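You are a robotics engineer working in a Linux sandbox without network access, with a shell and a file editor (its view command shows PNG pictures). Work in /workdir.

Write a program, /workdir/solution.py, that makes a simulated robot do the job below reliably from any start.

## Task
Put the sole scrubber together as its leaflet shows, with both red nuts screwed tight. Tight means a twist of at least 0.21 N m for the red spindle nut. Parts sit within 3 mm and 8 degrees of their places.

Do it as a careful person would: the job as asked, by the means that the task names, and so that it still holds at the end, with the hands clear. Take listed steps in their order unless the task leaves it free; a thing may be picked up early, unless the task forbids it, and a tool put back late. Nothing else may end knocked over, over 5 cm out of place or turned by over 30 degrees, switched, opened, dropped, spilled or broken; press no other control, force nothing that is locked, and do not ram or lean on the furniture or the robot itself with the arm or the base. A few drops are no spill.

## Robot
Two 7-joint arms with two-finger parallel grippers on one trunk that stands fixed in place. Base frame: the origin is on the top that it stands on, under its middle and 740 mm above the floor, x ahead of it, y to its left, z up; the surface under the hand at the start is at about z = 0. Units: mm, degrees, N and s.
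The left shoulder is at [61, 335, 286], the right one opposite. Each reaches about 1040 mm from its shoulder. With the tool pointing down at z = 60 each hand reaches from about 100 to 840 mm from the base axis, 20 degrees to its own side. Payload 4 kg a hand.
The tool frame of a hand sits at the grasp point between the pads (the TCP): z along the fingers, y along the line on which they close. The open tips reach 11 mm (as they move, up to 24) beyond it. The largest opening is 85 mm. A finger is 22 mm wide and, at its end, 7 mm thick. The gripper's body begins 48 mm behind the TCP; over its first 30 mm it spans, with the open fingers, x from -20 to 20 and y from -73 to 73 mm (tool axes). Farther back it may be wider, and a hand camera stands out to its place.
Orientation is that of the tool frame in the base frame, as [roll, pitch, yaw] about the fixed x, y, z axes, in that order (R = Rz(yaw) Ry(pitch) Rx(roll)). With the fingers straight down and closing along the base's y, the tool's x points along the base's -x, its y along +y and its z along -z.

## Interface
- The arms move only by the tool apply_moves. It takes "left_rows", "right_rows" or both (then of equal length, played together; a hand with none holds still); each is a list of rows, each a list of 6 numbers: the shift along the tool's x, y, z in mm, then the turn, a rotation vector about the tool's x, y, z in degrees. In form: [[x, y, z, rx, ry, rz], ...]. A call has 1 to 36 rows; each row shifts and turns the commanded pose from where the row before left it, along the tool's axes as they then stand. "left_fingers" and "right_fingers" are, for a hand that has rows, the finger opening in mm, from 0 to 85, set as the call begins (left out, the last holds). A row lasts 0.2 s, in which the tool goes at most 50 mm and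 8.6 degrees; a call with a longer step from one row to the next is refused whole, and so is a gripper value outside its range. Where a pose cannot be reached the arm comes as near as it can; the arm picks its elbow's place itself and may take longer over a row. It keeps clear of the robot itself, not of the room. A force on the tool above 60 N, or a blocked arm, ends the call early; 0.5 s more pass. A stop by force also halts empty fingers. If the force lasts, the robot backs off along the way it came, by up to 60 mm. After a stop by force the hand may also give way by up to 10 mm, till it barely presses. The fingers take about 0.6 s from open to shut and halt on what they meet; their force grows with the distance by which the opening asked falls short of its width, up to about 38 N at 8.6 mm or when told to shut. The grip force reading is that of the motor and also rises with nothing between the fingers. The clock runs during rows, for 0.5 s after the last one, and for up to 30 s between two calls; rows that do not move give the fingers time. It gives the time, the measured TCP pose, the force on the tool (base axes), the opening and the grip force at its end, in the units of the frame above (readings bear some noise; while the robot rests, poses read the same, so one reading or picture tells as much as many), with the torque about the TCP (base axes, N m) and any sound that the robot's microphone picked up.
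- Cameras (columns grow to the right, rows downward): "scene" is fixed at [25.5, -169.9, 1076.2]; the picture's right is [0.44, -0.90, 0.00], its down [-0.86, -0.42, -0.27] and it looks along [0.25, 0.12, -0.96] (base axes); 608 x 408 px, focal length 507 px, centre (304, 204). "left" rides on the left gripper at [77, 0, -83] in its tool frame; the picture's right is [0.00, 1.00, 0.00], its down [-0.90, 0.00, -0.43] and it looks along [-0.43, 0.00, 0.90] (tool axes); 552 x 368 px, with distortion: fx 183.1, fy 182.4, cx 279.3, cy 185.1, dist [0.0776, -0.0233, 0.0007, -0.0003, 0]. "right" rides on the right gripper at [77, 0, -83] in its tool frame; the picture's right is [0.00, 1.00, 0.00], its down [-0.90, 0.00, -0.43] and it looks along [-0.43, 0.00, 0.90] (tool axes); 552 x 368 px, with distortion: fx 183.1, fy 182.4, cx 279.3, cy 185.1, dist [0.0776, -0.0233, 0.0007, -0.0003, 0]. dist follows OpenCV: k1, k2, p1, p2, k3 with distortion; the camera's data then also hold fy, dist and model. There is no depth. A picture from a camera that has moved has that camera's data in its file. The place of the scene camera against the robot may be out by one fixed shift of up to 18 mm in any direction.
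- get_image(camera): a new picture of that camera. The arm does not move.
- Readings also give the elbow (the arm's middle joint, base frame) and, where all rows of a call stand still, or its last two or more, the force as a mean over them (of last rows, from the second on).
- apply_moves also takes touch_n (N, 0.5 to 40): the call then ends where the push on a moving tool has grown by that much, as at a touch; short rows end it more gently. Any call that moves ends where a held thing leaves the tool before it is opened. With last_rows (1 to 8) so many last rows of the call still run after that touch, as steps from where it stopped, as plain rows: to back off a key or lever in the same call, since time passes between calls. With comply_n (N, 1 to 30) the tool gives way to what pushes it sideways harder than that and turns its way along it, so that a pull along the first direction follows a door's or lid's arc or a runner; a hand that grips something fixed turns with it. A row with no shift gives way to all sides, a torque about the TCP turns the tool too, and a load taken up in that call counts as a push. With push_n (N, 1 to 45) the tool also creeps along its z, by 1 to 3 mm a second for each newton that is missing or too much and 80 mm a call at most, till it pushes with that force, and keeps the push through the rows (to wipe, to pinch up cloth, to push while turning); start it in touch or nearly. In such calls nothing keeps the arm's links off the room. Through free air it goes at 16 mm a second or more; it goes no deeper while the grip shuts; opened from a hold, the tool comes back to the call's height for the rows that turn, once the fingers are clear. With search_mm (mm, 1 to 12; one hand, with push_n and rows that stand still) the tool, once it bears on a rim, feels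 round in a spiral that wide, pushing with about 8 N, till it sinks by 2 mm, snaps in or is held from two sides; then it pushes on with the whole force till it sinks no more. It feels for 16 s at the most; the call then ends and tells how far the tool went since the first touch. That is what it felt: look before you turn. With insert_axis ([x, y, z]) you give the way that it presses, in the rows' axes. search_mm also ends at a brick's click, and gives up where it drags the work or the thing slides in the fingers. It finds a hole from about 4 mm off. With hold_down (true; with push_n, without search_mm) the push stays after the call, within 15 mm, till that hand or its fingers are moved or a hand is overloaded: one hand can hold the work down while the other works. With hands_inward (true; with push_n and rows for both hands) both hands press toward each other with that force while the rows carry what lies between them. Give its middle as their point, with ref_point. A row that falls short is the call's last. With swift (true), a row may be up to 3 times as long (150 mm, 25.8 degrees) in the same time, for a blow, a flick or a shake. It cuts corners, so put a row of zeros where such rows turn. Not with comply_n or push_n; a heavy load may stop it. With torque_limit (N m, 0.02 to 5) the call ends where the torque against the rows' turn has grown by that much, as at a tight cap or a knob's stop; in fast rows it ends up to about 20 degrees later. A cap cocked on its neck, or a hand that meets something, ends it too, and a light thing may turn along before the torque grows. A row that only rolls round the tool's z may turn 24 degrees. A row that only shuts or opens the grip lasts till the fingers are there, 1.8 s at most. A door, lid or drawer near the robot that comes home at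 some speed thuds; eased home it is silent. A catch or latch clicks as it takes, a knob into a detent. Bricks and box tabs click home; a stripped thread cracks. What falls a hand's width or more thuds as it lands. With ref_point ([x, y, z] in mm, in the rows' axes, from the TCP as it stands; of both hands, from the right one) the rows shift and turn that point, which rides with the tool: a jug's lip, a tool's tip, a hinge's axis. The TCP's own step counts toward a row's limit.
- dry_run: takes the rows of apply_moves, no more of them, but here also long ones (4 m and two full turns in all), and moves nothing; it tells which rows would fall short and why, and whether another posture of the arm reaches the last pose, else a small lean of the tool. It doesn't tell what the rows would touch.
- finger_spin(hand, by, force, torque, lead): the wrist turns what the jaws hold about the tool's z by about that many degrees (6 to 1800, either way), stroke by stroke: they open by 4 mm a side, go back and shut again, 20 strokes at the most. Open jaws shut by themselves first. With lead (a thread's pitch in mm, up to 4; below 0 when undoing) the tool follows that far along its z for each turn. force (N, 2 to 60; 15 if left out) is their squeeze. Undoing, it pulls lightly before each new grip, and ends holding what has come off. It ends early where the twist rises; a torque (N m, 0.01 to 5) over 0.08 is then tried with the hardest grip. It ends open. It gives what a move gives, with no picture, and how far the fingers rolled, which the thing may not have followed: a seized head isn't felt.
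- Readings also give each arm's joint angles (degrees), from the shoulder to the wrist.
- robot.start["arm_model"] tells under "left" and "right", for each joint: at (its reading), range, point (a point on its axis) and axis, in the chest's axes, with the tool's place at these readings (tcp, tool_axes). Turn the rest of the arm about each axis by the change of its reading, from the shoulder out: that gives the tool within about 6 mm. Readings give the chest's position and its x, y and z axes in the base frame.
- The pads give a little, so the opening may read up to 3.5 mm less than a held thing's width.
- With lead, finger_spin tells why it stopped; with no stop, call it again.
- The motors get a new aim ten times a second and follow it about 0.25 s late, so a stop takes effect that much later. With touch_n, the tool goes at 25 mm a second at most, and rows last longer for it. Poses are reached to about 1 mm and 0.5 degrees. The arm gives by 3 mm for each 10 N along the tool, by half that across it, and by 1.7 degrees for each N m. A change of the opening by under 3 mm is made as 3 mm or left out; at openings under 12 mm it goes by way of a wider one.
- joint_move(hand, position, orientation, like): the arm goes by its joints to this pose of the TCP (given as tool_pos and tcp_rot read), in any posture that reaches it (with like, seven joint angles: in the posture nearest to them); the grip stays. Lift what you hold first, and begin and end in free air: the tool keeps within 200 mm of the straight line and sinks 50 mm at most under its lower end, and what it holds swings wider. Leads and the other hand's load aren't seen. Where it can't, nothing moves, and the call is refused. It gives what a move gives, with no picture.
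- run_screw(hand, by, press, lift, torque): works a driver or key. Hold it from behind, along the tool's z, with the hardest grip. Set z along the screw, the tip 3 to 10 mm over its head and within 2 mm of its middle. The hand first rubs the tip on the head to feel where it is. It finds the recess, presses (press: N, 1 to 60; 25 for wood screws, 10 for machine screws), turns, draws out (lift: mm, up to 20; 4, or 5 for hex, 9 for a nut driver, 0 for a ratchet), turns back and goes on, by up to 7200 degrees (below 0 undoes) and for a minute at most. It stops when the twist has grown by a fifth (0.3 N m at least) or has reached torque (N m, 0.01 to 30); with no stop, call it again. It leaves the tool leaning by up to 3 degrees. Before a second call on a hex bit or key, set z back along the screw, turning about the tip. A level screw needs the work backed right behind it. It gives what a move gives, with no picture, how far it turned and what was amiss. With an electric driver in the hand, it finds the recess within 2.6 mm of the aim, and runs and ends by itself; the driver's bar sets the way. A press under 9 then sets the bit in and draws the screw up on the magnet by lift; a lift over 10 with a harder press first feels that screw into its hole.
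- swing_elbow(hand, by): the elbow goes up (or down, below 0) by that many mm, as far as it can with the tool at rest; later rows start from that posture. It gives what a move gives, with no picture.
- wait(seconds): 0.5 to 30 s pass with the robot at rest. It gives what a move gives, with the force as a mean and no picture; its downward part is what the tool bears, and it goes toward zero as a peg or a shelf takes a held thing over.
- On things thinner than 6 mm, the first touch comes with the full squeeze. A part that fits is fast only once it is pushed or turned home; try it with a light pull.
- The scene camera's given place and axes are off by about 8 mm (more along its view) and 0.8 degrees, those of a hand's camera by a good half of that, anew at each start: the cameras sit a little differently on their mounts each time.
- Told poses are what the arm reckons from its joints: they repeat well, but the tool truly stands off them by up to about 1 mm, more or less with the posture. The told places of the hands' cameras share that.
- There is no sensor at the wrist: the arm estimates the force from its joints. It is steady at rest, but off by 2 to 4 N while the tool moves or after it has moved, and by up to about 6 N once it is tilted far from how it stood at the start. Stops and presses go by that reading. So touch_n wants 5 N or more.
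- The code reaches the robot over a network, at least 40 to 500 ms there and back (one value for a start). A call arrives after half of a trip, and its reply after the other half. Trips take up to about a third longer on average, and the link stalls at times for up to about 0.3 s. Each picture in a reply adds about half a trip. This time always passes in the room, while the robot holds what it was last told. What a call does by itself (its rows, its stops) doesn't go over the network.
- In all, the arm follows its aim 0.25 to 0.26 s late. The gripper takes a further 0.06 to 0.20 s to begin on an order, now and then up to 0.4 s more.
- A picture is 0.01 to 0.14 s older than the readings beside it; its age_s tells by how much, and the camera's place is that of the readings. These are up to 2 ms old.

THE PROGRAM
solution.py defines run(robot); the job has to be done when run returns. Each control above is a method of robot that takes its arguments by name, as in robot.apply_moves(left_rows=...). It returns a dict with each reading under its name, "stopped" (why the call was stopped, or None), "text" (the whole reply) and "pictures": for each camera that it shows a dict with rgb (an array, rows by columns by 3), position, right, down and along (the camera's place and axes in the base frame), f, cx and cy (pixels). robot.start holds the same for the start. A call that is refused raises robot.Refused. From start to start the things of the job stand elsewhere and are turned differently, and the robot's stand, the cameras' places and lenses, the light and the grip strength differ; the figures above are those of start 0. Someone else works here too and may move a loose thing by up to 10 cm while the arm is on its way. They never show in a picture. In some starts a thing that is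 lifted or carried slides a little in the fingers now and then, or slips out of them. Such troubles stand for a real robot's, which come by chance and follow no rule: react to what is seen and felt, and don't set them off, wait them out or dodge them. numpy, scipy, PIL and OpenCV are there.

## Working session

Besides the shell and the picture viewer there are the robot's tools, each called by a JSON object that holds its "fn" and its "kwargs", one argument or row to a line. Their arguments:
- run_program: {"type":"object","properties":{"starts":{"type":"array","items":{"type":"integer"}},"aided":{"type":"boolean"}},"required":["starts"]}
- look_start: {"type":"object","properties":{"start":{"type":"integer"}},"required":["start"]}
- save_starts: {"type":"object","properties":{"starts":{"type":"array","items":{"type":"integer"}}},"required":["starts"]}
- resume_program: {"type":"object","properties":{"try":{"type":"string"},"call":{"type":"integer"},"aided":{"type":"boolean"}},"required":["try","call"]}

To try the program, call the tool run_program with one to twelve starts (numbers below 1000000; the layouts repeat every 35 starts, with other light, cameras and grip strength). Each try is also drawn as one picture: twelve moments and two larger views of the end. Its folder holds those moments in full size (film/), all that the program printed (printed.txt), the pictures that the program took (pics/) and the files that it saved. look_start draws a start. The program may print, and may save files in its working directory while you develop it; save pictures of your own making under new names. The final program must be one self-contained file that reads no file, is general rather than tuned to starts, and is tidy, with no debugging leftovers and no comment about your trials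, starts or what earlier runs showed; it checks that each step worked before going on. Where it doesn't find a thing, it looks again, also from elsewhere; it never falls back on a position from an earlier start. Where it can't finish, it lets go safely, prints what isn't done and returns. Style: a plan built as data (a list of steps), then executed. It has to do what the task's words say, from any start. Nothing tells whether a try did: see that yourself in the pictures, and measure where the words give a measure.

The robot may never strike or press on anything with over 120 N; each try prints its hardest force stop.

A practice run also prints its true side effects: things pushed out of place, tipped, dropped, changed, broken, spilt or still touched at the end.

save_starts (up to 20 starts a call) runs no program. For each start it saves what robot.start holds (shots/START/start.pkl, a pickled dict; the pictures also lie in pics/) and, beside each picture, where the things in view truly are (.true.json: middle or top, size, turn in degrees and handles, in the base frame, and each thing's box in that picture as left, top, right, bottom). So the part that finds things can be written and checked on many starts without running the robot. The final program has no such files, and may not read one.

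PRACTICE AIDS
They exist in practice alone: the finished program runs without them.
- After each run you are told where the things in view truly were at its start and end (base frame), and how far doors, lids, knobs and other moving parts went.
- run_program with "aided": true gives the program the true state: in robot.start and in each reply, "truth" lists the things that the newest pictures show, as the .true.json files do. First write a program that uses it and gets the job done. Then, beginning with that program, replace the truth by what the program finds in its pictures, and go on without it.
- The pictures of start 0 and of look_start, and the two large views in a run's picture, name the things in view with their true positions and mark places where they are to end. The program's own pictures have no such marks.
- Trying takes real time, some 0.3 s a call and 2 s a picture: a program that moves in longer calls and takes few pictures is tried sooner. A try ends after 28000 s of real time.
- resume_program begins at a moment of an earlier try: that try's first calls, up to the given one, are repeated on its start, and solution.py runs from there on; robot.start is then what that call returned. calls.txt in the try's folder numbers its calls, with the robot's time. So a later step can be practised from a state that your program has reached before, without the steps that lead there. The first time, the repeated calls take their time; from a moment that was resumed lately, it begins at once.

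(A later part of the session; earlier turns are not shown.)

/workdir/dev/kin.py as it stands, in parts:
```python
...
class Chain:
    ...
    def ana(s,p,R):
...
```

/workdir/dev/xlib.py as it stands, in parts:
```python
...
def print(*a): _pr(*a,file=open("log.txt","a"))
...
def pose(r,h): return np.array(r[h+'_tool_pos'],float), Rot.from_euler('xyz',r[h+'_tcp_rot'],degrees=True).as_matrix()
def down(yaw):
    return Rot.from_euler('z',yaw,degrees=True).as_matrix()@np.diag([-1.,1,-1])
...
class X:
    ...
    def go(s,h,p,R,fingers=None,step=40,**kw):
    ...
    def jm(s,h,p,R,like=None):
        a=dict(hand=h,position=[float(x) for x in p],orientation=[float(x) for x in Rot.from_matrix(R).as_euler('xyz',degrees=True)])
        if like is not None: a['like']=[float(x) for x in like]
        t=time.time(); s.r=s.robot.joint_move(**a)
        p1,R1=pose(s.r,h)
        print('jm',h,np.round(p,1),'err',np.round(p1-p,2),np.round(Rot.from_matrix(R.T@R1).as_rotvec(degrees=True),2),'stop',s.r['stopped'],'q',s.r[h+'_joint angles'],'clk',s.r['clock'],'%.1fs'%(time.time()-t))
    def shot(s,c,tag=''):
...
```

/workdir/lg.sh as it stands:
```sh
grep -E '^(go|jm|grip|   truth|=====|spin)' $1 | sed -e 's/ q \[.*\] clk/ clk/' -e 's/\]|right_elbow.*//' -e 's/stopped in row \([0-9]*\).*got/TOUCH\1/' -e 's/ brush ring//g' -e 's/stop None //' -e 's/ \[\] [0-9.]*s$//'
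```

```bash
cd /workdir/runs/010_start0; sh ../../lg.sh log.txt | cut -c1-900
```

```text
spin 0.15 the twist at the wrist rose to the torque asked for clock: 372.7|right_tool_pos: [428.5, -99.5, 155.0]|right_tcp_rot: [179.1, -0.5, -97.1]|right_force: [-0.1, -0.5, -1.4]|right_mean force: [-0.18, -0.54, -1.51]|right_ft_torque: [0.08, 0.02, 0.0]|right_width: 44.1|right_grasp_force: 0.0|fingers rolled: 2.0|strokes: 2|stopped: the twist at the wrist rose to the torque asked for ['stopped', 'text', 'clock', 'chest position', 'chest axes', 'fingers rolled', 'strokes', 'truth', 'pictures']
   truth [('red spindle nut', [428.0, -100.0, 135.0], 7.0, 0)]
spin 0.25 the twist at the wrist rose to the torque asked for clock: 385.0|right_tool_pos: [428.6, -99.3, 154.8]|right_tcp_rot: [179.6, -0.7, -116.0]|right_force: [-1.6, 0.9, -2.0]|right_mean force: [-1.74, 0.98, -1.95]|right_ft_torque: [-0.06, -0.22, 0.1]|right_width: 44.1|right_grasp_force: 0.0|fingers rolled: 11.0|strokes: 2|stopped: the twist at the wrist rose to the torque asked for ['stopped', 'text', 'clock', 'chest position', 'chest axes', 'fingers rolled', 'strokes', 'truth', 'pictures']
   truth [('red spindle nut', [428.0, -100.0, 135.0], -11.0, 0)]
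spin 0.35 the twist at the wrist rose to the torque asked for clock: 396.7|right_tool_pos: [428.5, -99.3, 154.1]|right_tcp_rot: [179.7, -0.7, -118.5]|right_force: [0.2, -0.4, -1.5]|right_mean force: [0.28, -0.3, -1.47]|right_ft_torque: [0.14, 0.03, 0.11]|right_width: 44.1|right_grasp_force: 0.2|fingers rolled: 0.0|strokes: 2|stopped: the twist at the wrist rose to the torque asked for ['stopped', 'text', 'clock', 'chest position', 'chest axes', 'fingers rolled', 'strokes', 'truth', 'pictures']
   truth [('red spindle nut', [428.0, -100.0, 135.0], -14.0, 0)]
spin 0.5 the twist at the wrist rose to the torque asked for clock: 408.7|right_tool_pos: [429.1, -99.2, 153.9]|right_tcp_rot: [179.9, -0.6, -126.4]|right_force: [0.6, -0.6, -2.2]|right_mean force: [0.46, -0.66, -2.31]|right_ft_torque: [0.16, 0.09, 0.1]|right_width: 44.1|right_grasp_force: 0.0|fingers rolled: 1.0|strokes: 2|stopped: the twist at the wrist rose to the torque asked for ['stopped', 'text', 'clock', 'chest position', 'chest axes', 'fingers rolled', 'strokes', 'truth', 'pictures']
   truth [('red spindle nut', [428.0, -100.0, 135.0], -22.0, 0)]
spin 0.7 None clock: 457.1|right_tool_pos: [428.5, -100.7, 151.5]|right_tcp_rot: [179.6, -0.4, -66.0]|right_force: [-0.1, -0.6, -1.3]|right_mean force: [-0.39, -0.88, -1.3]|right_ft_torque: [0.24, 0.01, 0.0]|right_width: 43.5|right_grasp_force: 0.0|fingers rolled: 360.0|strokes: 5 ['stopped', 'text', 'clock', 'chest position', 'chest axes', 'fingers rolled', 'strokes', 'truth', 'pictures']
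   truth [('red spindle nut', [428.0, -100.0, 135.0], -30.0, 0)]
spin 1.0 it turns too hard, or the strokes slip, at about 0.43 N m clock: 493.3|right_tool_pos: [428.8, -100.3, 151.0]|right_tcp_rot: [-180.0, 0.0, -20.3]|right_force: [1.2, 0.3, -2.3]|right_mean force: [1.14, 0.4, -2.23]|right_ft_torque: [0.13, 0.21, 0.05]|right_width: 44.1|right_grasp_force: 0.2|fingers rolled: 120.0|strokes: 5|stopped: it turns too hard, or the strokes slip, at about 0.43 N m ['stopped', 'text', 'clock', 'chest position', 'chest axes', 'fingers rolled', 'strokes', 'truth', 'pictures']
   truth [('red spindle nut', [428.0, -100.0, 135.0], -126.0, 0)]
spin 1.5 it turns too hard, or the strokes slip, at about 1.10 N m clock: 531.7|right_tool_pos: [428.7, -100.4, 151.9]|right_tcp_rot: [-180.0, 0.4, -25.0]|right_force: [1.0, 0.8, -2.2]|right_mean force: [0.82, 0.96, -2.19]|right_ft_torque: [-0.02, 0.24, 0.02]|right_width: 43.5|right_grasp_force: 0.0|fingers rolled: 166.0|strokes: 5|stopped: it turns too hard, or the strokes slip, at about 1.10 N m ['stopped', 'text', 'clock', 'chest position', 'chest axes', 'fingers rolled', 'strokes', 'truth', 'pictures']
   truth [('red spindle nut', [428.0, -100.0, 135.0], -143.0, 0)]
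```

View /workdir/runs/009_start0/film.png

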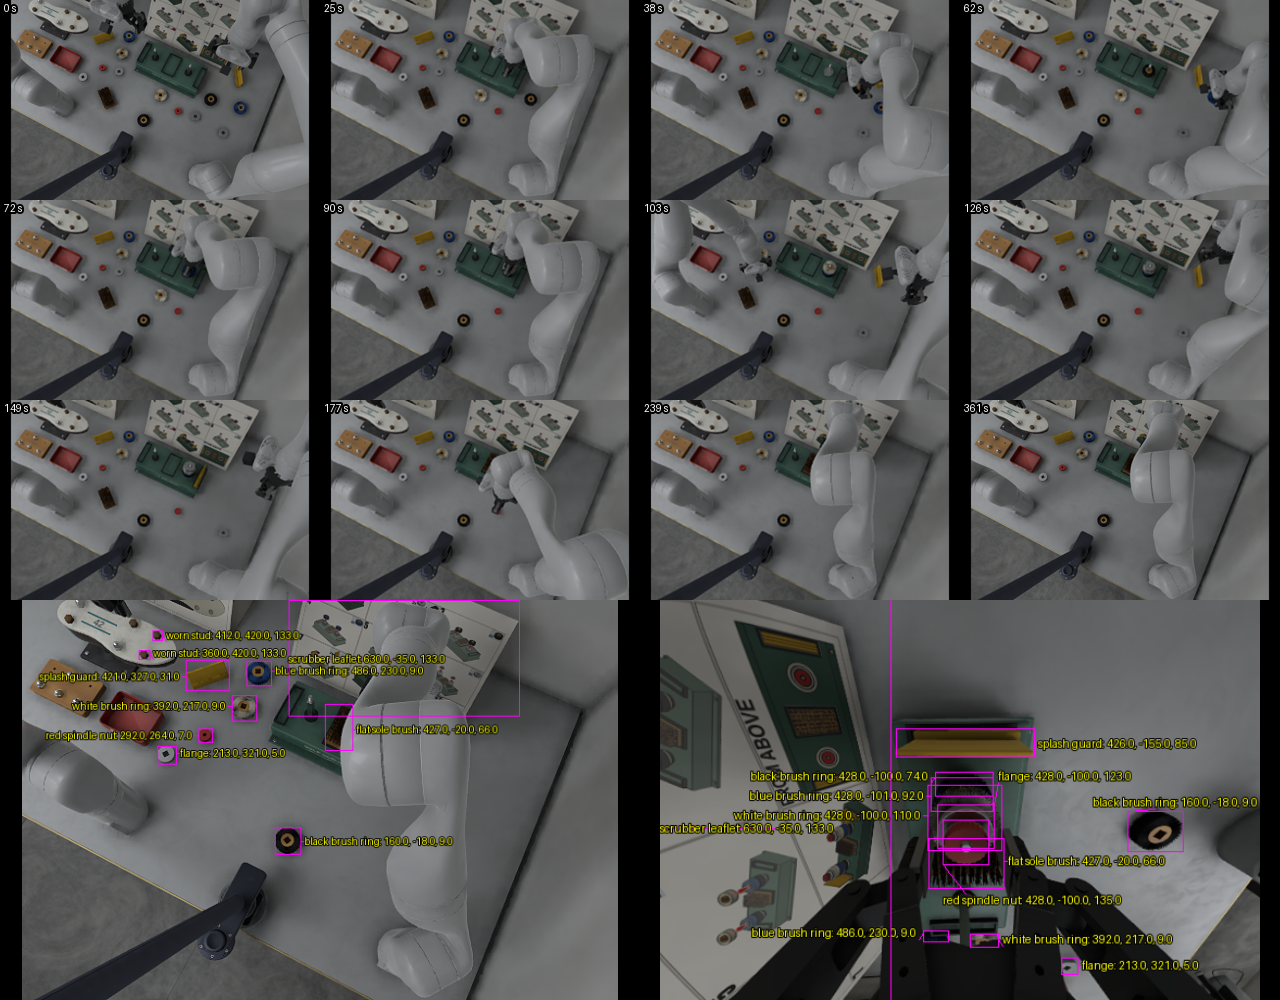

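```bash
cd /workdir; grep -n '' runs/009_start0/calls.txt | sed -n '86,98p'; cat > dev/e8.py <<'E'
def run(robot):
    x=X(robot); h='right'; ch={h:Chain(robot.start,h)}
    def brief(r): return '|'.join(l for l in r['text'].split('\n') if not any(k in l for k in ('chest','elbow','angles','allow','left_','mean','grasp')))
    def look(h,tag):
        r=x.shot(h,tag); p,_=pose(x.r,h)
        print('   truth',[(t['name'],t['centre'],t['yaw'],t['tilt']) for t in r['truth'] if ('guard' in t['name'] or 'flat' in t['name']) and t['centre'][2]>50])
    def view(h,p,yaw,tag=None):
        R=down(yaw); q=ch[h].ana(p,R); x.jm(h,p,R,q)
    def grip(h,w,n=1):
        x.r=robot.apply_moves(**{h+'_rows':[[0]*6]*n,h+'_fingers':w}); print('grip',w,x.r[h+'_width'])
    def trial(S,zs,offs):
        for dx,dy,da in offs:
            print('=====',dx,dy,da)
            x.go(h,[S[0]+dx,S[1]+dy,zs+14],down(-180+da)); x.go(h,[S[0]+dx,S[1]+dy,zs-2],down(-180+da),step=2,touch_n=5); look(h,'t')
            x.r=robot.apply_moves(right_rows=[[0]*6]*3,push_n=8,search_mm=4); print('spin',brief(x.r)); look(h,'s')
            p,R=pose(x.r,h); x.go(h,p+[0,0,15],R)
    view(h,[175,174,200],-129); x.go(h,[175,174,36],down(-129),68); grip(h,0); x.go(h,[175,174,210],down(-129)); view(h,[428,-20,210],-180)
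    trial((428,-20),86,[(0,0,0),(2,0,0),(0,1.5,0),(-1.5,-1.5,1),(1,1,-2)])
    x.go(h,[428,-20,210],down(-180)); view(h,[175,174,200],-129); x.go(h,[175,174,37],down(-129)); grip(h,70); x.go(h,[175,174,210],down(-129))
    view(h,[525,-307,200],-151); x.go(h,[525,-307,110],down(-151),38); x.go(h,[525,-307,66],down(-151)); grip(h,0); x.go(h,[525,-307,220],down(-151)); view(h,[428,-155,220],-180)
    trial((429,-155),116,[(0,0,0),(2,0,0),(0,1.5,0),(-1.5,-1.5,1),(1,1,-2)])
E
cat dev/xlib.py dev/kin.py dev/e8.py > solution.py
```

```text
86:86 120.7 s joint_move
87:87 126.2 s joint_move
88:88 127.5 s apply_moves
89:89 127.6 s get_image
90:90 128.9 s apply_moves
91:91 130.2 s apply_moves
92:92 130.3 s get_image
93:93 131.9 s apply_moves
94:94 135.3 s joint_move
95:95 136.4 s apply_moves
96:96 136.5 s get_image
97:97 139.0 s apply_moves
98:98 139.1 s get_image
```

{"fn": "resume_program", "kwargs": {
  "try": "runs/008_start0",
  "call": 2,
  "aided": true
}}

```text
start 0: the program ran to its end; ended at 182 s after 76 calls; force stops 0; side effects: splash guard is still touched; picture: runs/011_start0/film.png
truly, at the start (base frame, mm): black brush ring middle [160.0, -18.0, 9.0], turned 155.0 degrees; blue brush ring middle [486.0, 230.0, 9.0], turned -63.0 degrees; white brush ring middle [392.0, 217.0, 9.0], turned -172.0 degrees; flange middle [310.0, 187.0, 5.0], turned 133.0 degrees; flange middle [213.0, 321.0, 5.0], turned 146.0 degrees; splash guard middle [421.0, 327.0, 31.0], turned 48.0 degrees; black brush ring middle [375.0, -239.0, 9.0], turned 120.0 degrees; blue brush ring middle [399.0, -371.0, 9.0], turned -150.0 degrees; white brush ring middle [293.0, -33.0, 9.0], turned 20.0 degrees; flange middle [265.0, -346.0, 5.0], turned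 140.0 degrees; flange middle [277.0, -210.0, 5.0], turned -52.0 degrees; splash guard middle [525.0, -307.0, 31.0], turned 119.0 degrees; flat sole brush middle [175.0, 174.0, 16.0], turned 141.0 degrees; red spindle nut middle [292.0, 264.0, 7.0], turned 159.0 degrees; red spindle nut middle [263.0, -132.0, 7.0], turned 14.0 degrees; scrubber leaflet middle [630.0, -35.0, 133.0], turned -90.0 degrees
truly, at the end (base frame, mm): black brush ring middle [160.0, -18.0, 9.0], turned 155.0 degrees; blue brush ring middle [486.0, 230.0, 9.0], turned -63.0 degrees; white brush ring middle [392.0, 217.0, 9.0], turned -172.0 degrees; flange middle [310.0, 187.0, 5.0], turned 133.0 degrees; flange middle [213.0, 321.0, 5.0], turned 146.0 degrees; splash guard middle [421.0, 327.0, 31.0], turned 48.0 degrees; black brush ring middle [375.0, -239.0, 9.0], turned 120.0 degrees; blue brush ring middle [399.0, -371.0, 9.0], turned -150.0 degrees; white brush ring middle [293.0, -33.0, 9.0], turned 20.0 degrees; flange middle [265.0, -346.0, 5.0], turned 140.0 degrees; flange middle [277.0, -210.0, 5.0], turned -52.0 degrees; splash guard middle [428.0, -154.0, 96.0], turned 90.0 degrees; flat sole brush middle [175.0, 173.0, 16.0], turned 141.0 degrees; red spindle nut middle [292.0, 264.0, 7.0], turned 159.0 degrees; red spindle nut middle [263.0, -132.0, 7.0], turned 14.0 degrees; scrubber leaflet middle [630.0, -35.0, 133.0], turned -90.0 degrees
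```

```bash
cd /workdir/runs/011_start0; sh ../../lg.sh log.txt | sed -e 's/right_//g' | cut -c1-520
```

```text
jm right [175 174 200] err [ 0.2 -0.2 -0.2] [ 0.1 -0.  -0.2] clk 16.0 1.8s
go right [175 174  36] err [ 0.1  0.3 -0.2] [-0.2  0.1  0.3] F [0.2, -0.5, -0.8] w 68.4 clk 17.6
grip 0 45.2
go right [175 174 210] err [-0.2 -1.3 -1.1] [-0.  -0.2 -0.2] F [0.9, 0.3, -2.1] w 45.2 clk 20.8
jm right [428 -20 210] err [-0.1 -0.3 -0.5] [-0.3  0.  -0.1] clk 23.3 1.2s
===== 0 0 0
go right [428 -20 100] err [0.  0.1 0.6] [ 0.3 -0.1  0. ] F [0.5, 0.3, -2.2] w 45.2 clk 24.6
go right [428 -20  84] err [ 0.6  0.5 10.8] [ 0.2 -0.1  0. ] stop TOUCH5 F [-1.2, 0.9, -1.5] w 45.2 clk 26.3
   truth [('flat sole brush', [429.0, -19.0, 73.0], 90.0, 0)]
spin clock: 32.4|tool_pos: [428.5, -21.0, 87.8]|tcp_rot: [-179.8, -0.1, -0.9]|force: [0.1, 0.4, -0.8]|ft_torque: [0.03, 0.07, -0.04]|width: 45.2|the right tool went since the first touch: [0.0, -1.7, -6.7]|stopped in row 3 (right hand): it sank and bears again, or is held from two sides; the commanded pose is now the measured one
   truth [('flat sole brush', [429.0, -21.0, 66.0], 90.0, 0)]
go right [428.5 -21.  102.8] err [-0.7  0.1 -0.5] [0. 0. 0.] F [0.0, 0.2, -1.8] w 45.2 clk 33.4
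===== 2 0 0
go right [430 -20 100] err [0.9 0.4 0.2] [ 0.2  0.1 -0.1] F [-2.2, -0.6, -2.3] w 45.2 clk 34.3
go right [430 -20  84] err [ 0.2 -0.3 10.6] [ 0.2  0.2 -0.1] stop TOUCH5 F [-0.4, 1.3, 0.1] w 45.2 clk 36.0
   truth [('flat sole brush', [431.0, -20.0, 73.0], 90.0, 0)]
spin clock: 43.3|tool_pos: [427.3, -21.2, 88.1]|tcp_rot: [-179.8, 0.6, -0.5]|force: [0.4, -0.4, -1.4]|ft_torque: [0.32, 0.13, -0.04]|width: 45.2|the right tool went since the first touch: [-3.2, -0.9, -6.4]|stopped in row 3 (right hand): it sank and bears again, or is held from two sides; the commanded pose is now the measured one
   truth [('flat sole brush', [427.0, -21.0, 66.0], 90.0, 0)]
go right [427.3 -21.2 103.1] err [ 0.5  0.1 -0.6] [0. 0. 0.] F [0.9, 0.3, -1.8] w 45.2 clk 44.4
===== 0 1.5 0
go right [428.  -18.5 100. ] err [-0.9 -0.1 -0.2] [-0. -0.  0.] F [-0.4, -1.2, -0.5] w 45.2 clk 45.4
go right [428.  -18.5  84. ] err [ 0.1  0.6 11. ] [-0.  -0.1  0. ] stop TOUCH5 F [-0.4, -0.8, 0.6] w 45.2 clk 47.0
   truth [('flat sole brush', [428.0, -18.0, 73.0], 90.0, 0)]
spin clock: 52.9|tool_pos: [428.6, -21.0, 87.6]|tcp_rot: [-179.9, 0.1, -0.7]|force: [-0.3, 0.4, -0.1]|ft_torque: [-0.05, -0.03, 0.06]|width: 45.2|the right tool went since the first touch: [0.4, -3.0, -6.9]|stopped in row 3 (right hand): it sank and bears again, or is held from two sides; the commanded pose is now the measured one
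   truth [('flat sole brush', [429.0, -21.0, 66.0], 90.0, 0)]
go right [428.6 -21.  102.6] err [ 0.   0.3 -0.2] [ 0.1 -0.1  0. ] F [-0.5, -1.2, -1.2] w 45.2 clk 54.0
===== -1.5 -1.5 1
go right [426.5 -21.5 100. ] err [ 0.5 -0.2  0. ] [ 0.2 -0.2  0.2] F [-0.1, 0.1, -1.8] w 45.2 clk 54.9
go right [426.5 -21.5  84. ] err [ 0.4  0.3 10.9] [-0.2 -0.   0.2] stop TOUCH6 F [0.1, 1.9, -0.9] w 45.2 clk 56.8
   truth [('flat sole brush', [427.0, -21.0, 73.0], 91.0, 0)]
spin clock: 64.4|tool_pos: [427.1, -19.1, 87.7]|tcp_rot: [179.7, -0.4, -0.3]|force: [0.1, 0.3, -0.7]|ft_torque: [0.13, 0.06, 0.07]|width: 44.7|the right tool went since the first touch: [0.2, 2.1, -6.8]|stopped in row 3 (right hand): it sank and bears again, or is held from two sides; the commanded pose is now the measured one
   truth [('flat sole brush', [427.0, -19.0, 66.0], 90.0, 0)]
go right [427.1 -19.1 102.7] err [-0.3  0.3  0.2] [-0.1  0.1  0. ] F [0.0, 1.8, -1.3] w 44.7 clk 65.5
===== 1 1 -2
go right [429 -19 100] err [ 0.1 -0.5 -1. ] [-0.1 -0.1  0.1] F [0.0, 0.5, -3.0] w 44.7 clk 66.4
go right [429 -19  84] err [ 0.6  0.3 11. ] [-0.1 -0.   0. ] stop TOUCH4 F [-0.5, -0.5, -1.1] w 44.7 clk 67.9
   truth [('flat sole brush', [430.0, -19.0, 73.0], 88.0, 0)]
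spin clock: 75.0|tool_pos: [426.9, -19.6, 87.5]|tcp_rot: [179.9, -0.3, -0.3]|force: [-0.5, -0.9, 0.9]|ft_torque: [0.11, -0.22, 0.15]|width: 44.7|the right tool went since the first touch: [-2.7, -0.9, -7.0]|stopped in row 3 (right hand): it sank and bears again, or is held from two sides; the commanded pose is now the measured one
   truth [('flat sole brush', [427.0, -19.0, 66.0], 90.0, 0)]
go right [426.9 -19.6 102.5] err [-0.6  0.2  0.4] [0. 0. 0.] F [1.6, -0.7, -3.0] w 44.7 clk 76.1
go right [428 -20 210] err [ 0.5 -0.3 -0.1] [-0.1  0.  -0.1] F [2.0, -0.1, -2.5] w 44.7 clk 77.3
jm right [175 174 200] err [-0.4  0.5  0.1] [ 0.2  0.2 -0. ] clk 79.8 1.2s
go right [175 174  37] err [ 0.7 -0.6  0.8] [-0.  -0.1  0. ] F [-0.4, 1.5, 0.1] w 44.7 clk 81.5
grip 70 69.9
go right [175 174 210] err [-0.6  0.   0.3] [-0.  -0.1  0. ] F [-0.9, -0.4, -2.8] w 69.9 clk 84.4
jm right [ 525 -307  200] err [ 0.   0.  -0.1] [ 0.2 -0.  -0.1] clk 88.5 1.1s
go right [ 525 -307  110] err [0.4 0.  0.4] [-0.1  0.1 -0.1] F [-0.5, 0.4, -1.6] w 38.0 clk 89.8
go right [ 525 -307   66] err [-0.2 -0.4 -0.6] [-0.1 -0.1  0.4] F [-0.2, 0.7, -1.1] w 38.0 clk 90.8
grip 0 4.1
go right [ 525 -307  220] err [-0.3 -0.5  0.4] [-0.2 -0.3 -0.1] F [0.8, 0.4, -2.9] w 4.1 clk 93.8
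jm right [ 428 -155  220] err [0.4 0.2 0.3] [ 0.   0.1 -0.3] clk 97.2 1.6s
===== 0 0 0
go right [ 429 -155  130] err [-0.5  0.  -0.9] [0.  0.  0.2] F [-1.3, 0.3, -2.4] w 4.1 clk 98.4
go right [ 429 -155  114] err [ 0.2 -0.5  8.5] [-0.   0.1  0.2] stop TOUCH6 F [-0.1, -0.3, -1.0] w 4.1 clk 100.3
   truth [('splash guard', [429.0, -155.0, 88.0], 90.0, 0)]
spin clock: 106.4|tool_pos: [427.6, -156.2, 115.6]|tcp_rot: [-179.2, 0.2, -0.2]|force: [0.1, -0.9, -0.4]|ft_torque: [0.22, 0.05, 0.06]|width: 4.1|the right tool went since the first touch: [-1.8, -1.2, -6.6]|stopped in row 3 (right hand): it sank and bears again, or is held from two sides; the commanded pose is now the measured one
   truth [('splash guard', [427.0, -156.0, 81.0], 90.0, 1)]
go right [ 427.6 -156.2  130.6] err [ 0.  -0.2  0.4] [ 0.   0.1 -0. ] F [-0.1, 0.7, -2.5] w 4.1 clk 107.5
===== 2 0 0
go right [ 431 -155  130] err [-0.3  0.1 -0.7] [-0.1 -0.3  0.3] F [0.6, 1.8, -3.1] w 4.1 clk 108.3
go right [ 431 -155  114] err [-0.3  0.   8.1] [ 0.1  0.3 -0.3] stop TOUCH6 F [-0.1, 0.7, -1.3] w 4.1 clk 110.2
   truth [('splash guard', [431.0, -155.0, 88.0], 90.0, 0)]
spin clock: 127.7|tool_pos: [429.1, -155.9, 120.1]|tcp_rot: [-179.8, -1.2, 1.0]|force: [1.9, 2.1, 5.2]|ft_torque: [0.23, -0.32, -0.16]|width: 4.1|the right tool went since the first touch: [-1.8, -1.0, -1.8]
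   truth [('splash guard', [430.0, -156.0, 86.0], 91.0, 3)]
go right [ 429.1 -155.9  135.1] err [-3.2 -2.4 -4.4] [-0.3 -1.1  0. ] F [0.9, 0.4, -2.4] w 4.1 clk 128.8
===== 0 1.5 0
go right [ 429.  -153.5  130. ] err [ 0.5  0.2 -0.1] [-0.1  0.1 -0.1] F [-0.9, -0.3, -3.9] w 4.1 clk 129.7
go right [ 429.  -153.5  114. ] err [-0.5 -0.5  9.9] [-0.1  0.1 -0.1] stop TOUCH5 F [-1.4, 0.0, -1.0] w 4.1 clk 131.3
   truth [('splash guard', [429.0, -154.0, 89.0], 90.0, 2)]
spin clock: 148.8|tool_pos: [430.1, -155.5, 118.7]|tcp_rot: [-179.2, -3.0, -0.7]|force: [-1.4, 1.5, 4.2]|ft_torque: [0.02, -0.1, -0.05]|width: 4.1|the right tool went since the first touch: [0.8, -2.1, -4.6]
   truth [('splash guard', [432.0, -155.0, 85.0], 89.0, 5)]
go right [ 430.1 -155.5  133.7] err [ 0.1 -0.9 -3.2] [-0.2 -0.3  0. ] F [1.0, 1.5, -2.2] w 4.1 clk 149.9
===== -1.5 -1.5 1
go right [ 427.5 -156.5  130. ] err [-0.5 -0.3  0.2] [0.2 0.  0.3] F [-0.5, 0.1, -2.4] w 4.1 clk 150.7
go right [ 427.5 -156.5  114. ] err [-0.2  0.   9.5] [ 0.  -0.2  0.2] stop TOUCH6 F [-0.4, 0.0, -1.2] w 4.1 clk 152.6
   truth [('splash guard', [427.0, -157.0, 89.0], 91.0, 2)]
spin clock: 170.1|tool_pos: [427.1, -158.1, 119.6]|tcp_rot: [-178.6, -4.9, -0.1]|force: [5.3, 5.5, 6.6]|ft_torque: [0.47, 0.1, 0.1]|width: 4.1|the right tool went since the first touch: [-0.7, -1.5, -3.5]
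   truth [('splash guard', [430.0, -157.0, 86.0], 90.0, 6)]
go right [ 427.1 -158.1  134.6] err [-4.5 -4.  -6. ] [-0.79 -0.6  -0.09] F [-0.1, -0.3, -1.4] w 4.1 clk 171.2
===== 1 1 -2
go right [ 430 -154  130] err [-0.2  0.1  1. ] [-0.3 -0.2  0.4] F [0.2, 0.6, -1.8] w 4.1 clk 172.1
go right [ 430 -154  114] err [-0.3  0.1  8.8] [-0.3 -0.5  0.3] stop TOUCH7 F [0.3, 0.0, -0.4] w 4.1 clk 174.1
   truth [('splash guard', [429.0, -154.0, 88.0], 88.0, 1)]
spin clock: 181.2|tool_pos: [428.0, -154.4, 115.4]|tcp_rot: [179.6, 1.0, -0.5]|force: [-0.4, 1.7, -1.1]|ft_torque: [-0.25, -0.12, 0.12]|width: 4.1|the right tool went since the first touch: [-1.7, -0.3, -7.3]|stopped in row 3 (right hand): it sank and bears again, or is held from two sides; the commanded pose is now the measured one
   truth [('splash guard', [427.0, -155.0, 81.0], 90.0, 0)]
go right [ 428.  -154.4  130.4] err [0.4 0.1 0.2] [0. 0. 0.] F [-0.7, 0.6, -2.1] w 4.1 clk 182.3
```

```bash
cd /workdir; df -h . | tail -1; du -sh runs; cat > dev/zoom.py <<'E'
import cv2,numpy as np,glob
def z(f,cx,cy,r=55,k=4):
    im=cv2.imread(glob.glob(f)[0]).astype(np.float32); im=(im*1.6).clip(0,255).astype(np.uint8)
    return cv2.resize(im[cy-r:cy+r,cx-r:cx+r],None,fx=k,fy=k,interpolation=cv2.INTER_CUBIC)
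a='runs/008_start0/';b='runs/009_start0/'
ims=[z(a+'x00*',280,190),z(a+'x01*',280,222),z(a+'x03*',280,222),z(a+'x38*',280,222),z(b+'x05*',280,185),z(b+'x06*',280,200),z(b+'x10*',280,178),z(b+'x11*',280,205),z(b+'x13*',480,185),z(b+'x13*',170,260),z('runs/004_start0/x12*',330,225),z(b+'x01*',272,222)]
cv2.imwrite('viz/m1.png',np.vstack([np.hstack(ims[i:i+4]) for i in range(0,12,4)]))
E
python dev/zoom.py
```

```text
/dev/vda        252G  1.9G   80G   3% /
459M	runs
```

View /workdir/viz/m1.png

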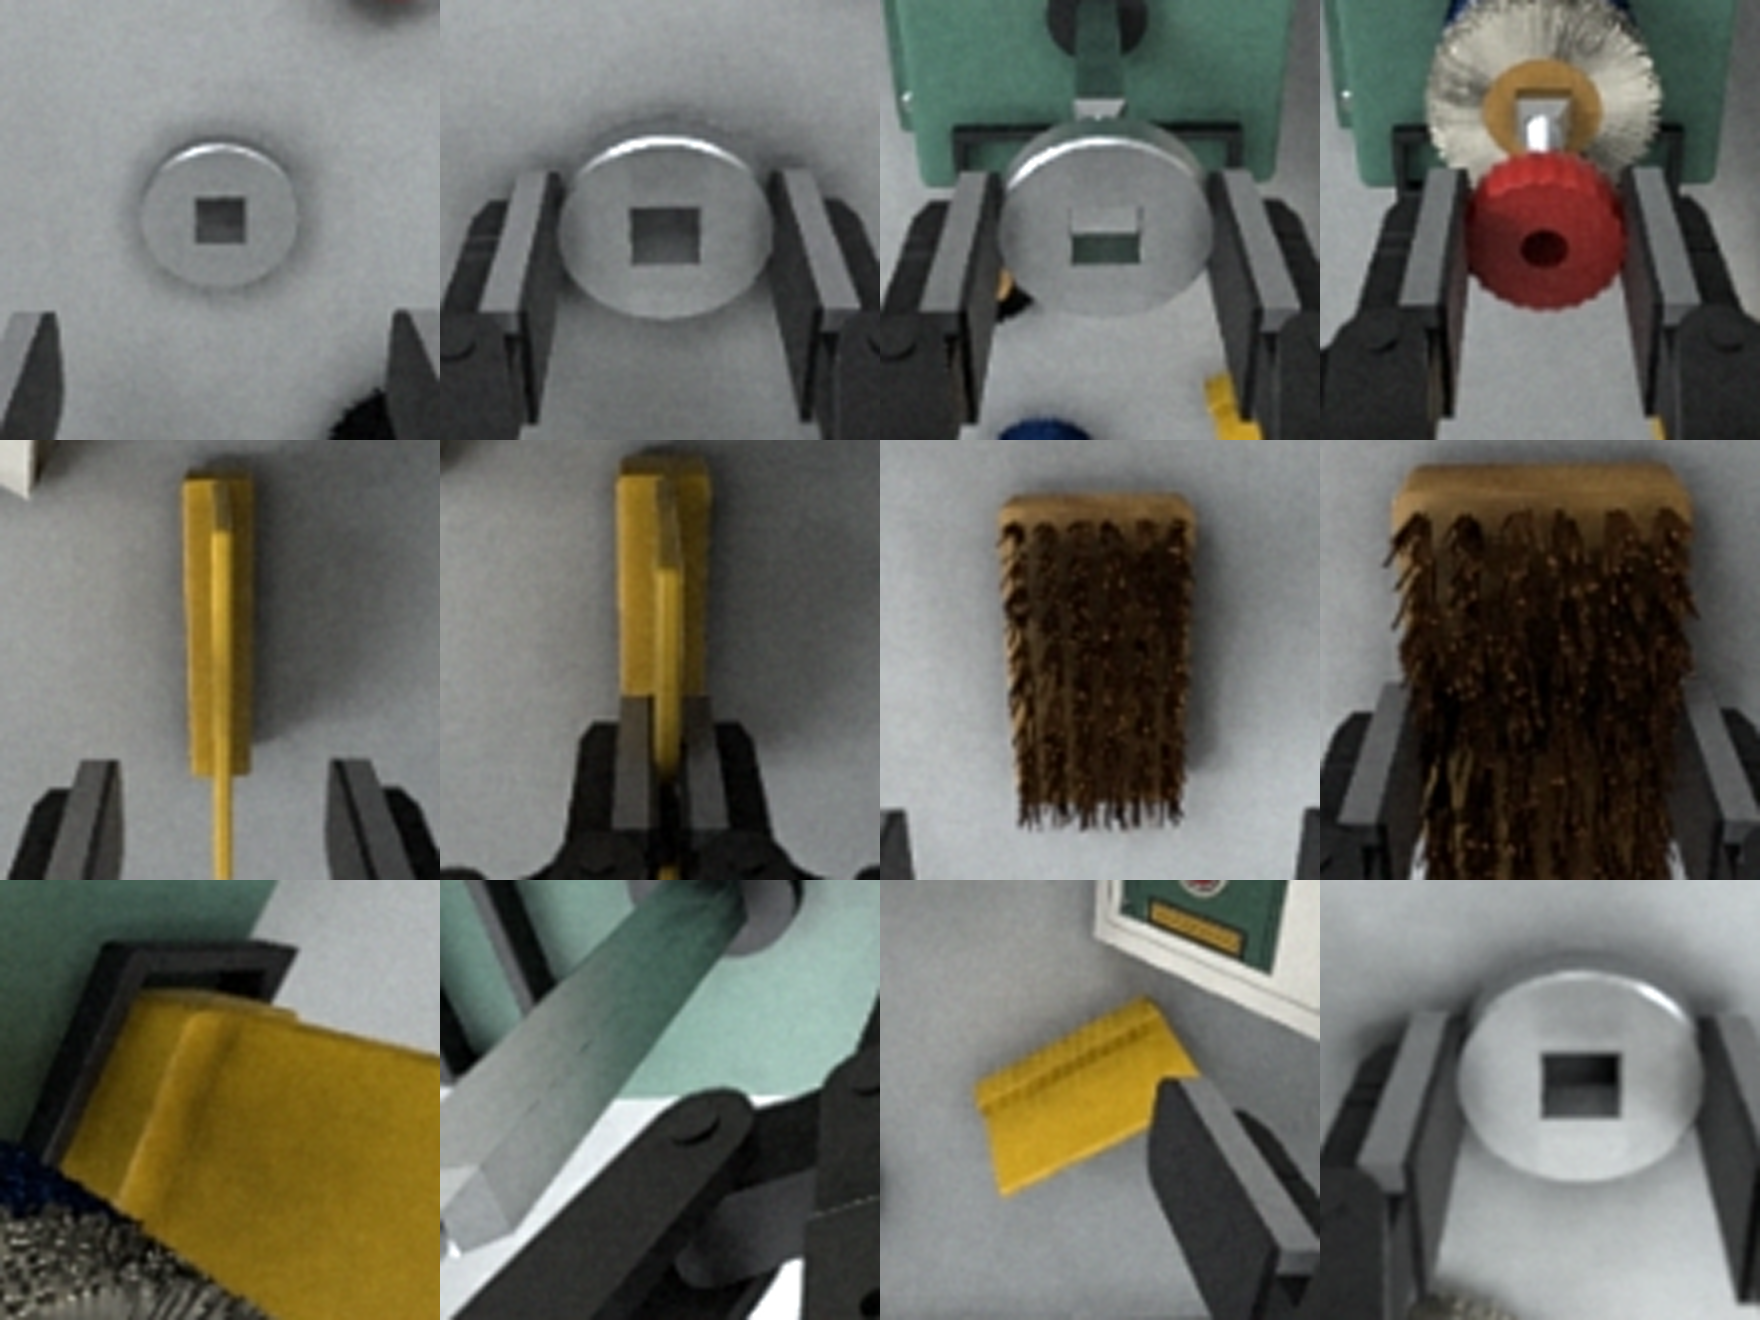

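```bash
mkdir -p /workdir/src; cd /workdir; cat > src/a_head.py <<'E'
"""Put the sole scrubber together as its leaflet shows.

The hand cameras survey the bench, are calibrated on the housing, and yield the parts and a
height map of all that stands in the way.  PLAN is then executed step by step: for each step a
part, an arm and a grasp are chosen that keep clear of the map, and the result is checked.
Lengths are in mm and angles in degrees; the bench top is at z = 0.
"""
from dataclasses import dataclass, field, replace
from itertools import product

import cv2
import numpy as np
from scipy import ndimage
from scipy.optimize import least_squares
from scipy.spatial.transform import Rotation

# ---------------------------------------------------------------- the kit and its leaflet

PLAN = [  # (part, side of the housing: -1 right, 0 middle, +1 left)
    ("flange", -1), ("flange", 1), ("brush", 0),
    ("black ring", -1), ("black ring", 1),
    ("blue ring", -1), ("blue ring", 1),
    ("white ring", -1), ("white ring", 1),
    ("flange", -1), ("flange", 1),
    ("guard", -1), ("guard", 1),
    ("nut", -1), ("nut", 1),
]

# The housing, in its own frame: x across, y along, origin on the bench under its middle.
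DECK_Z, FRAME_Z, COLLAR_Z, SHOULDER_Z, PIN_Z = 50.0, 57.0, 56.0, 126.0, 143.0
SPINDLE_Y, SLOT_Y, COLLAR_R, FRAME_WALL = 80.0, 135.0, 16.0, 4.0
FRAMES = [(0.0, 45.7, 25.7), (-SLOT_Y, 45.7, 9.7), (SLOT_Y, 45.7, 9.7)]  # y, inner half sizes
HOUSING_HALF = (72.0, 152.0)
HUB_R, HOLE_HALF = 14.3, 6.6
THREAD_PITCH, NUT_TORQUE = 1.25, 0.42

UP = np.array([0.0, 0.0, 1.0])
HANDS = ("right", "left")
SIDE = {"right": -1, "left": 1}


# ---------------------------------------------------------------- small geometry

def turn(axis, angle):
    """Rotation matrix about one of the axes 'x', 'y', 'z'."""
    c, s = np.cos(np.radians(angle)), np.sin(np.radians(angle))
    return np.array({"x": [[1, 0, 0], [0, c, -s], [0, s, c]],
                     "y": [[c, 0, s], [0, 1, 0], [-s, 0, c]],
                     "z": [[c, -s, 0], [s, c, 0], [0, 0, 1]]}[axis], float)


def pointing_down(yaw, lean=0.0):
    """Tool axes with the camera looking toward yaw; lean tips the hand about its closing line."""
    return turn("z", yaw) @ np.diag([-1.0, 1.0, -1.0]) @ turn("y", lean)


def wrap(angle, period=360.0):
    return (angle + period / 2) % period - period / 2


def unit(vectors):
    return vectors / np.maximum(np.linalg.norm(vectors, axis=-1, keepdims=True), 1e-9)


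@dataclass
class Pose:
    p: np.ndarray
    R: np.ndarray

    @staticmethod
    def flat(x, y, z=0.0, yaw=0.0):
        return Pose(np.array([x, y, z], float), turn("z", yaw))

    @property
    def yaw(self):
        return np.degrees(np.arctan2(self.R[1, 0], self.R[0, 0]))

    def __call__(self, points):
        return np.asarray(points) @ self.R.T + self.p

    def __mul__(self, other):
        return Pose(self(other.p), self.R @ other.R)

    def inverse(self):
        return Pose(-self.R.T @ self.p, self.R.T)

    def shifted(self, by):
        return Pose(self.p + by, self.R)

    def nudged(self, step):
        """This pose after a shift and a turn (rotation vector) in its own axes."""
        return self * Pose(np.asarray(step[:3], float), Rotation.from_rotvec(step[3:], degrees=True).as_matrix())


def circle(radius, z, count=32):
    """Points of a level circle and their outward normals."""
    angles = np.linspace(0, 2 * np.pi, count, endpoint=False)
    normals = np.c_[np.cos(angles), np.sin(angles), np.zeros(count)]
    return normals * radius + UP * z, normals


def rectangle(half_x, half_y, z, corner, spacing):
    """Points on the sides of a level rectangle, short of its corners, and their outward normals."""
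    points, normals = [], []
    for normal in np.array([[1.0, 0, 0], [-1, 0, 0], [0, 1, 0], [0, -1, 0]]):
        along = np.cross(UP, normal)
        out, half = abs(normal @ [half_x, half_y, 0]), abs(along @ [half_x, half_y, 0]) - corner
        for offset in np.linspace(-half, half, max(2, int(2 * half / spacing) + 1)):
            points.append(normal * out + along * offset + UP * z)
            normals.append(normal)
    return np.array(points), np.array(normals)


E
cat > src/b_camera.py <<'E'
# ---------------------------------------------------------------- pictures

FINGER_OUTLINE = [(0, 335), (70, 268), (130, 245), (178, 202), (236, 202), (236, 285), (324, 285),
                  (324, 202), (382, 202), (430, 245), (490, 268), (552, 325), (552, 368), (0, 368)]


class Eye:
    """A hand camera: its lens, its white balance and its mount on the tool."""

    def __init__(self, picture, tool):
        self.focal = np.array([picture["f"], picture["fy"]])
        self.centre = np.array([picture["cx"], picture["cy"]])
        self.dist = np.array(picture["dist"])
        axes = np.c_[picture["right"], picture["down"], picture["along"]]
        self.mount = tool.inverse() * Pose(np.array(picture["position"], float), axes)
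        self.free = np.zeros(picture["rgb"].shape[:2], np.uint8)  # pixels not hidden by open fingers
        self.free[3:-3, 3:-3] = 1
        cv2.fillPoly(self.free, [np.array(FINGER_OUTLINE)], 0)
        self.white = np.ones(3, np.float32)

    def balance(self, views):
        """Take the bench, which fills most of these views, as neutral grey of brightness 1."""
        self.white = np.median(np.concatenate([v.rgb[self.free > 0][::7] for v in views]), 0).astype(np.float32)

    def pixels(self, points):
        """Pixels of points given in the camera's axes, and whether the lens takes them in."""
        depth = np.maximum(points[..., 2], 1e-3)
        x, y = np.clip(points[..., 0] / depth, -3, 3), np.clip(points[..., 1] / depth, -3, 3)
        k1, k2, p1, p2, k3 = self.dist.tolist()
        r2 = x * x + y * y
        gain = 1 + r2 * (k1 + r2 * (k2 + r2 * k3))
        bent = np.stack([x * gain + 2 * p1 * x * y + p2 * (r2 + 2 * x * x),
                         y * gain + 2 * p2 * x * y + p1 * (r2 + 2 * y * y)], -1)
        return bent * self.focal + self.centre, (points[..., 2] > 1) & (r2 < 3.0)


class View:
    """One picture and the tool pose it was taken from."""

    def __init__(self, eye, rgb, tool):
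        self.eye, self.rgb, self.tool = eye, rgb, tool

    @property
    def camera(self):
        return self.tool * self.eye.mount

    def project(self, points, camera=None):
        camera = camera or self.camera
        return self.eye.pixels((points - camera.p) @ camera.R)[0]

    def locate(self, points):
        """Pixels of the points (far outside the picture where the lens misses them)."""
        camera = self.camera
        pixels, seen = self.eye.pixels((points - camera.p) @ camera.R)
        return np.where(seen[..., None], pixels, -99).astype(np.float32)

    def sample(self, image, points):
        """Values of the image at a 2-D array of points, and where open fingers don't hide them."""
        pixels = self.locate(points)
        return (cv2.remap(image, pixels, None, cv2.INTER_LINEAR),
                cv2.remap(self.eye.free, pixels, None, cv2.INTER_NEAREST) > 0)

    def colours(self):
        return self.rgb.astype(np.float32) / self.eye.white

    def channel(self, name):
        return tint(self.colours(), name)


def tint(colours, name):
    """How much white-balanced colours show the named quality."""
    red, green, blue = np.moveaxis(colours, -1, 0)
    level = colours.max(-1) + 0.12
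    return {"light": lambda: (red + green + blue) / 3,
            "warm": lambda: red - blue,
            "green": lambda: (green - red) / level,
            "red": lambda: (red - green - np.abs(green - blue)) / level,
            "orange": lambda: np.minimum(red - blue, 2.5 * (green - blue)) / level,
            "blue": lambda: (blue - red) / level}[name]()


def level_grid(xs, ys, z):
    return np.stack(np.broadcast_arrays(xs[:, None], ys[None, :], z), -1)


def find_edges(view, image, points, normals, reach, sign):
    """Search the image across the model's edges for the steepest rise (sign 1), fall (-1) or either (0).

    Returns the pixels found, the search directions and the steepness.
    """
    start = view.project(points)
    along = view.project(points + 0.1 * np.cross(UP, normals)) - start
    across = unit(along[:, ::-1] * [1, -1])
    across *= np.sign(((view.project(points + 0.1 * normals) - start) * across).sum(1))[:, None]
    return search_across(image, start, across, reach, sign)


def search_across(image, start, across, reach, sign):
    steps = np.arange(-reach - 0.75, reach + 0.76, 0.25)
    track = (start[:, None] + steps[None, :, None] * across[:, None]).astype(np.float32)
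    profile = cv2.remap(image, track, None, cv2.INTER_CUBIC)
    slope = profile[:, 4:] - profile[:, :-4]
    slope = np.where(np.reshape(sign, (-1, 1)) == 0, np.abs(slope), slope * np.reshape(sign, (-1, 1)))
    best, rows = slope[:, 1:-1].argmax(1) + 1, np.arange(len(start))
    before, peak, after = slope[rows, best - 1], slope[rows, best], slope[rows, best + 1]
    fine = np.clip(0.5 * (before - after) / np.minimum(before - 2 * peak + after, -1e-6), -1, 1)
    return start + (steps[best + 2] + 0.25 * fine)[:, None] * across, across, peak


# ---------------------------------------------------------------- the housing, and calibration on it

def green_top(views, xs, ys):
    """The share of views in which each point at deck height looks green."""
    votes, count = 0, 0
    for view in views:
        green, seen = view.sample(view.channel("green"), level_grid(xs, ys, DECK_Z))
        votes, count = votes + (seen & (green > 0.13)), count + seen
    return votes / np.maximum(count, 2)


def spot_housing(views):
    """Rough pose of the housing: the green patch of its size that all views agree on."""
    cell = 4.0
    xs, ys = np.arange(100, 800, cell), np.arange(-600, 600, cell)
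    green = ndimage.binary_closing(green_top(views, xs, ys) > 0.6, iterations=3)
    patches, count = ndimage.label(ndimage.binary_opening(ndimage.binary_fill_holes(green), iterations=3))
    for index in range(1, count + 1):
        rows, columns = np.nonzero(patches == index)
        (x, y), sides, angle = cv2.minAreaRect(np.c_[xs[rows], ys[columns]].astype(np.float32))
        if abs(max(sides) - 2 * HOUSING_HALF[1]) < 60 and abs(min(sides) - 2 * HOUSING_HALF[0]) < 45:
            return Pose.flat(x, y, 0, wrap(angle + (90 if sides[0] > sides[1] else 0), 180))
    return None


def match_frames(view, housing):
    """Pixels of the deck's four outer frame corners, by matching a drawing of the black frames."""
    cell = 1.5
    xs, ys = np.arange(-105, 105.1, cell), np.arange(-195, 195.1, cell)
    x, y = np.meshgrid(xs[28:-28], ys[28:-28], indexing="ij")
    black = np.hypot(x, np.abs(y) - SPINDLE_Y) < COLLAR_R
    for middle, half_x, half_y in FRAMES:
        outside = np.maximum(np.abs(x) - half_x, np.abs(y - middle) - half_y)
        black |= (outside > -0.5) & (outside < FRAME_WALL + 0.5)
    drawing = cv2.GaussianBlur(black.astype(np.float32), (0, 0), 1.0)
    drawing -= cv2.GaussianBlur(drawing, (0, 0), 5.0)
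    shade = -np.log(view.colours()[..., 1] + 0.1)
    best = (-1.0, None)
    for scale, yaw in product(np.arange(0.94, 1.061, 0.015), np.arange(-6, 6.1, 1.5)):
        guess = housing * Pose.flat(0, 0, (DECK_Z + FRAME_Z) / 2, yaw)
        top, seen = view.sample(shade, guess(level_grid(xs * scale, ys * scale, 0.0)))
        seen = seen.astype(np.float32)
        top = seen * (top - cv2.GaussianBlur(top * seen, (0, 0), 5.0) / (cv2.GaussianBlur(seen, (0, 0), 5.0) + 1e-3))
        _, score, _, (column, row) = cv2.minMaxLoc(cv2.matchTemplate(top, drawing, cv2.TM_CCORR_NORMED))
        if score > best[0]:
            best = (score, guess, scale, np.array([row - 28, column - 28, 0]) * cell)
    _, guess, scale, shift = best
    corners = np.array([[sx * 46.0, sy * 110.0, 0.0] for sx, sy in product((-1, 1), (-1, 1))])
    return corners + UP * (DECK_Z + FRAME_Z) / 2, view.project(guess((corners + shift) * scale))


def frame_edges(view, housing, reach):
    """Outline of the frames and collars against the green deck: model points, pixels, directions."""
    pieces = []
    for middle, half_x, half_y in FRAMES:
        for wall, outward in ((0.0, -1), (FRAME_WALL, 1)):
            points, normals = rectangle(half_x + wall, half_y + wall, 0.0, 5 + wall, 6)
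            pieces.append((points + [0, middle, 0], normals * outward))
    for side in (-1, 1):
        points, normals = circle(COLLAR_R, 0.0, 16)
        pieces.append((points + [0, side * SPINDLE_Y, 0], normals))
    points, normals = map(np.concatenate, zip(*pieces))
    facing = ((housing.inverse()(view.camera.p) - points) * normals).sum(1) > 0
    points[:, 2] = np.where(facing, DECK_Z, FRAME_Z)
    pixels = view.locate(housing(points))
    usable = view.sample(view.eye.free, housing(points)[None])[1][0]
    for side in (-1, 1):
        spindle = view.project(housing(np.linspace([0, side * SPINDLE_Y, DECK_Z], [0, side * SPINDLE_Y, PIN_Z], 30)))
        usable &= np.linalg.norm(pixels[:, None] - spindle, axis=2).min(1) > 9
    points, normals = points[usable], normals[usable]
    found, across, steep = find_edges(view, view.colours()[..., 1].copy(), housing(points), normals @ housing.R.T, reach, 1)
    clear = steep > 0.4 * np.median(steep)
    return points[clear], found[clear], across[clear]


def calibrate(views, housing):
    """Fit the camera's mount and the housing's pose to views from all round.

    Returns the pose and the median misfit in pixels.
    """
    eye = views[0].eye

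    def adjust(sights):
        def moved(step):
            return housing * Pose.flat(step[0], step[1], 0, step[2]), eye.mount.nudged(step[3:])

        def misfit(step):
            pose, mount = moved(step)
            return np.concatenate([((view.project(pose(points), view.tool * mount) - found) * across).sum(1)
                                   for view, (points, found, across) in zip(views, sights)] + [0.05 * step])

        fit = least_squares(misfit, np.zeros(9), loss="soft_l1", f_scale=0.3, max_nfev=25)
        return (*moved(fit.x), np.median(np.abs(fit.fun)))

    matches = [match_frames(view, housing) for view in views]
    housing, eye.mount, error = adjust([(np.repeat(corners, 2, 0), np.repeat(pixels, 2, 0), np.tile(np.eye(2), (4, 1)))
                                        for corners, pixels in matches])
    for reach in (2.0, 1.5, 1.0):
        housing, eye.mount, error = adjust([frame_edges(view, housing, reach) for view in views])
    return housing, error


E
cat > dev/ds.py <<'E'
import pickle,glob,time,sys
for f in sorted(glob.glob('/workdir/src/[a-e]_*.py')): exec(compile(open(f).read(),f,'exec'))
np.set_printoptions(precision=2,suppress=True,linewidth=200)
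DS=(0,2,8,13,1,4,7,10,11,17,18,19)
def toolpose(r,h): return Pose(np.array(r[h+'_tool_pos'],float),Rotation.from_euler('xyz',r[h+'_tcp_rot'],degrees=True).as_matrix())
def load(s):
    sh=pickle.load(open(sorted(glob.glob(f'/workdir/runs/00[67]_start{s}'))[-1]+'/shots.pkl','rb'))
    eyes={}; views=[]; T={}
    for x in sh:
        h=x['cam']; t=toolpose(x['last'],h)
        if h not in eyes: eyes[h]=Eye(x['pic'],t)
        v=View(eyes[h],x['pic']['rgb'],t); v.tag=x['tag']; v.hand=h; views.append(v)
        for t in x['r']['truth']: T[(t['name'],tuple(t['centre']))]=t
    for h in eyes: eyes[h].balance([v for v in views if v.hand==h and v.tag=='sur'])
    return eyes,views,list(T.values())
E
cat > dev/t_cal.py <<'E'
exec(open('dev/ds.py').read())
hp2=pickle.load(open('dev/hp2.pkl','rb')); out={}
for s in DS:
    eyes,views,T=load(s); t=time.time(); H0=spot_housing([v for v in views if v.hand=='right']); line=f'{s} {H0.p[:2]} {H0.yaw:.1f}'
    for k,h in enumerate(HANDS):
        H,e=calibrate([v for v in views if v.hand==h and v.tag=='cal'],H0); out[s,h]=(H.p,H.R,eyes[h].mount.p,eyes[h].mount.R)
        line+=f' | {H.p[:2]} {H.yaw:.2f} e{e:.2f} dm{eyes[h].mount.p-[77,0,-83]-hp2[s][1+k][:3]}'
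    print(line,'%.1fs'%(time.time()-t),eyes['right'].white,eyes['left'].white)
pickle.dump(out,open('dev/cal.pkl','wb'))
E
python dev/t_cal.py
```

```text
0 [423.85 -31.49] -1.1 | [428.01 -16.12] 5.29 e0.18 dm[-1.32 -8.25  0.14] | [427.72 -14.54] 7.33 e0.26 dm[-0.85 -9.06  0.1 ] 4.2s [ 98. 100.  99.] [105. 105. 104.]Traceback (most recent call last):
  File "/workdir/dev/t_cal.py", line 4, in <module>
    eyes,views,T=load(s); t=time.time(); H0=spot_housing([v for v in views if v.hand=='right']); line=f'{s} {H0.p[:2]} {H0.yaw:.1f}'
                                                                                                             ^^^^
AttributeError: 'NoneType' object has no attribute 'p'
```

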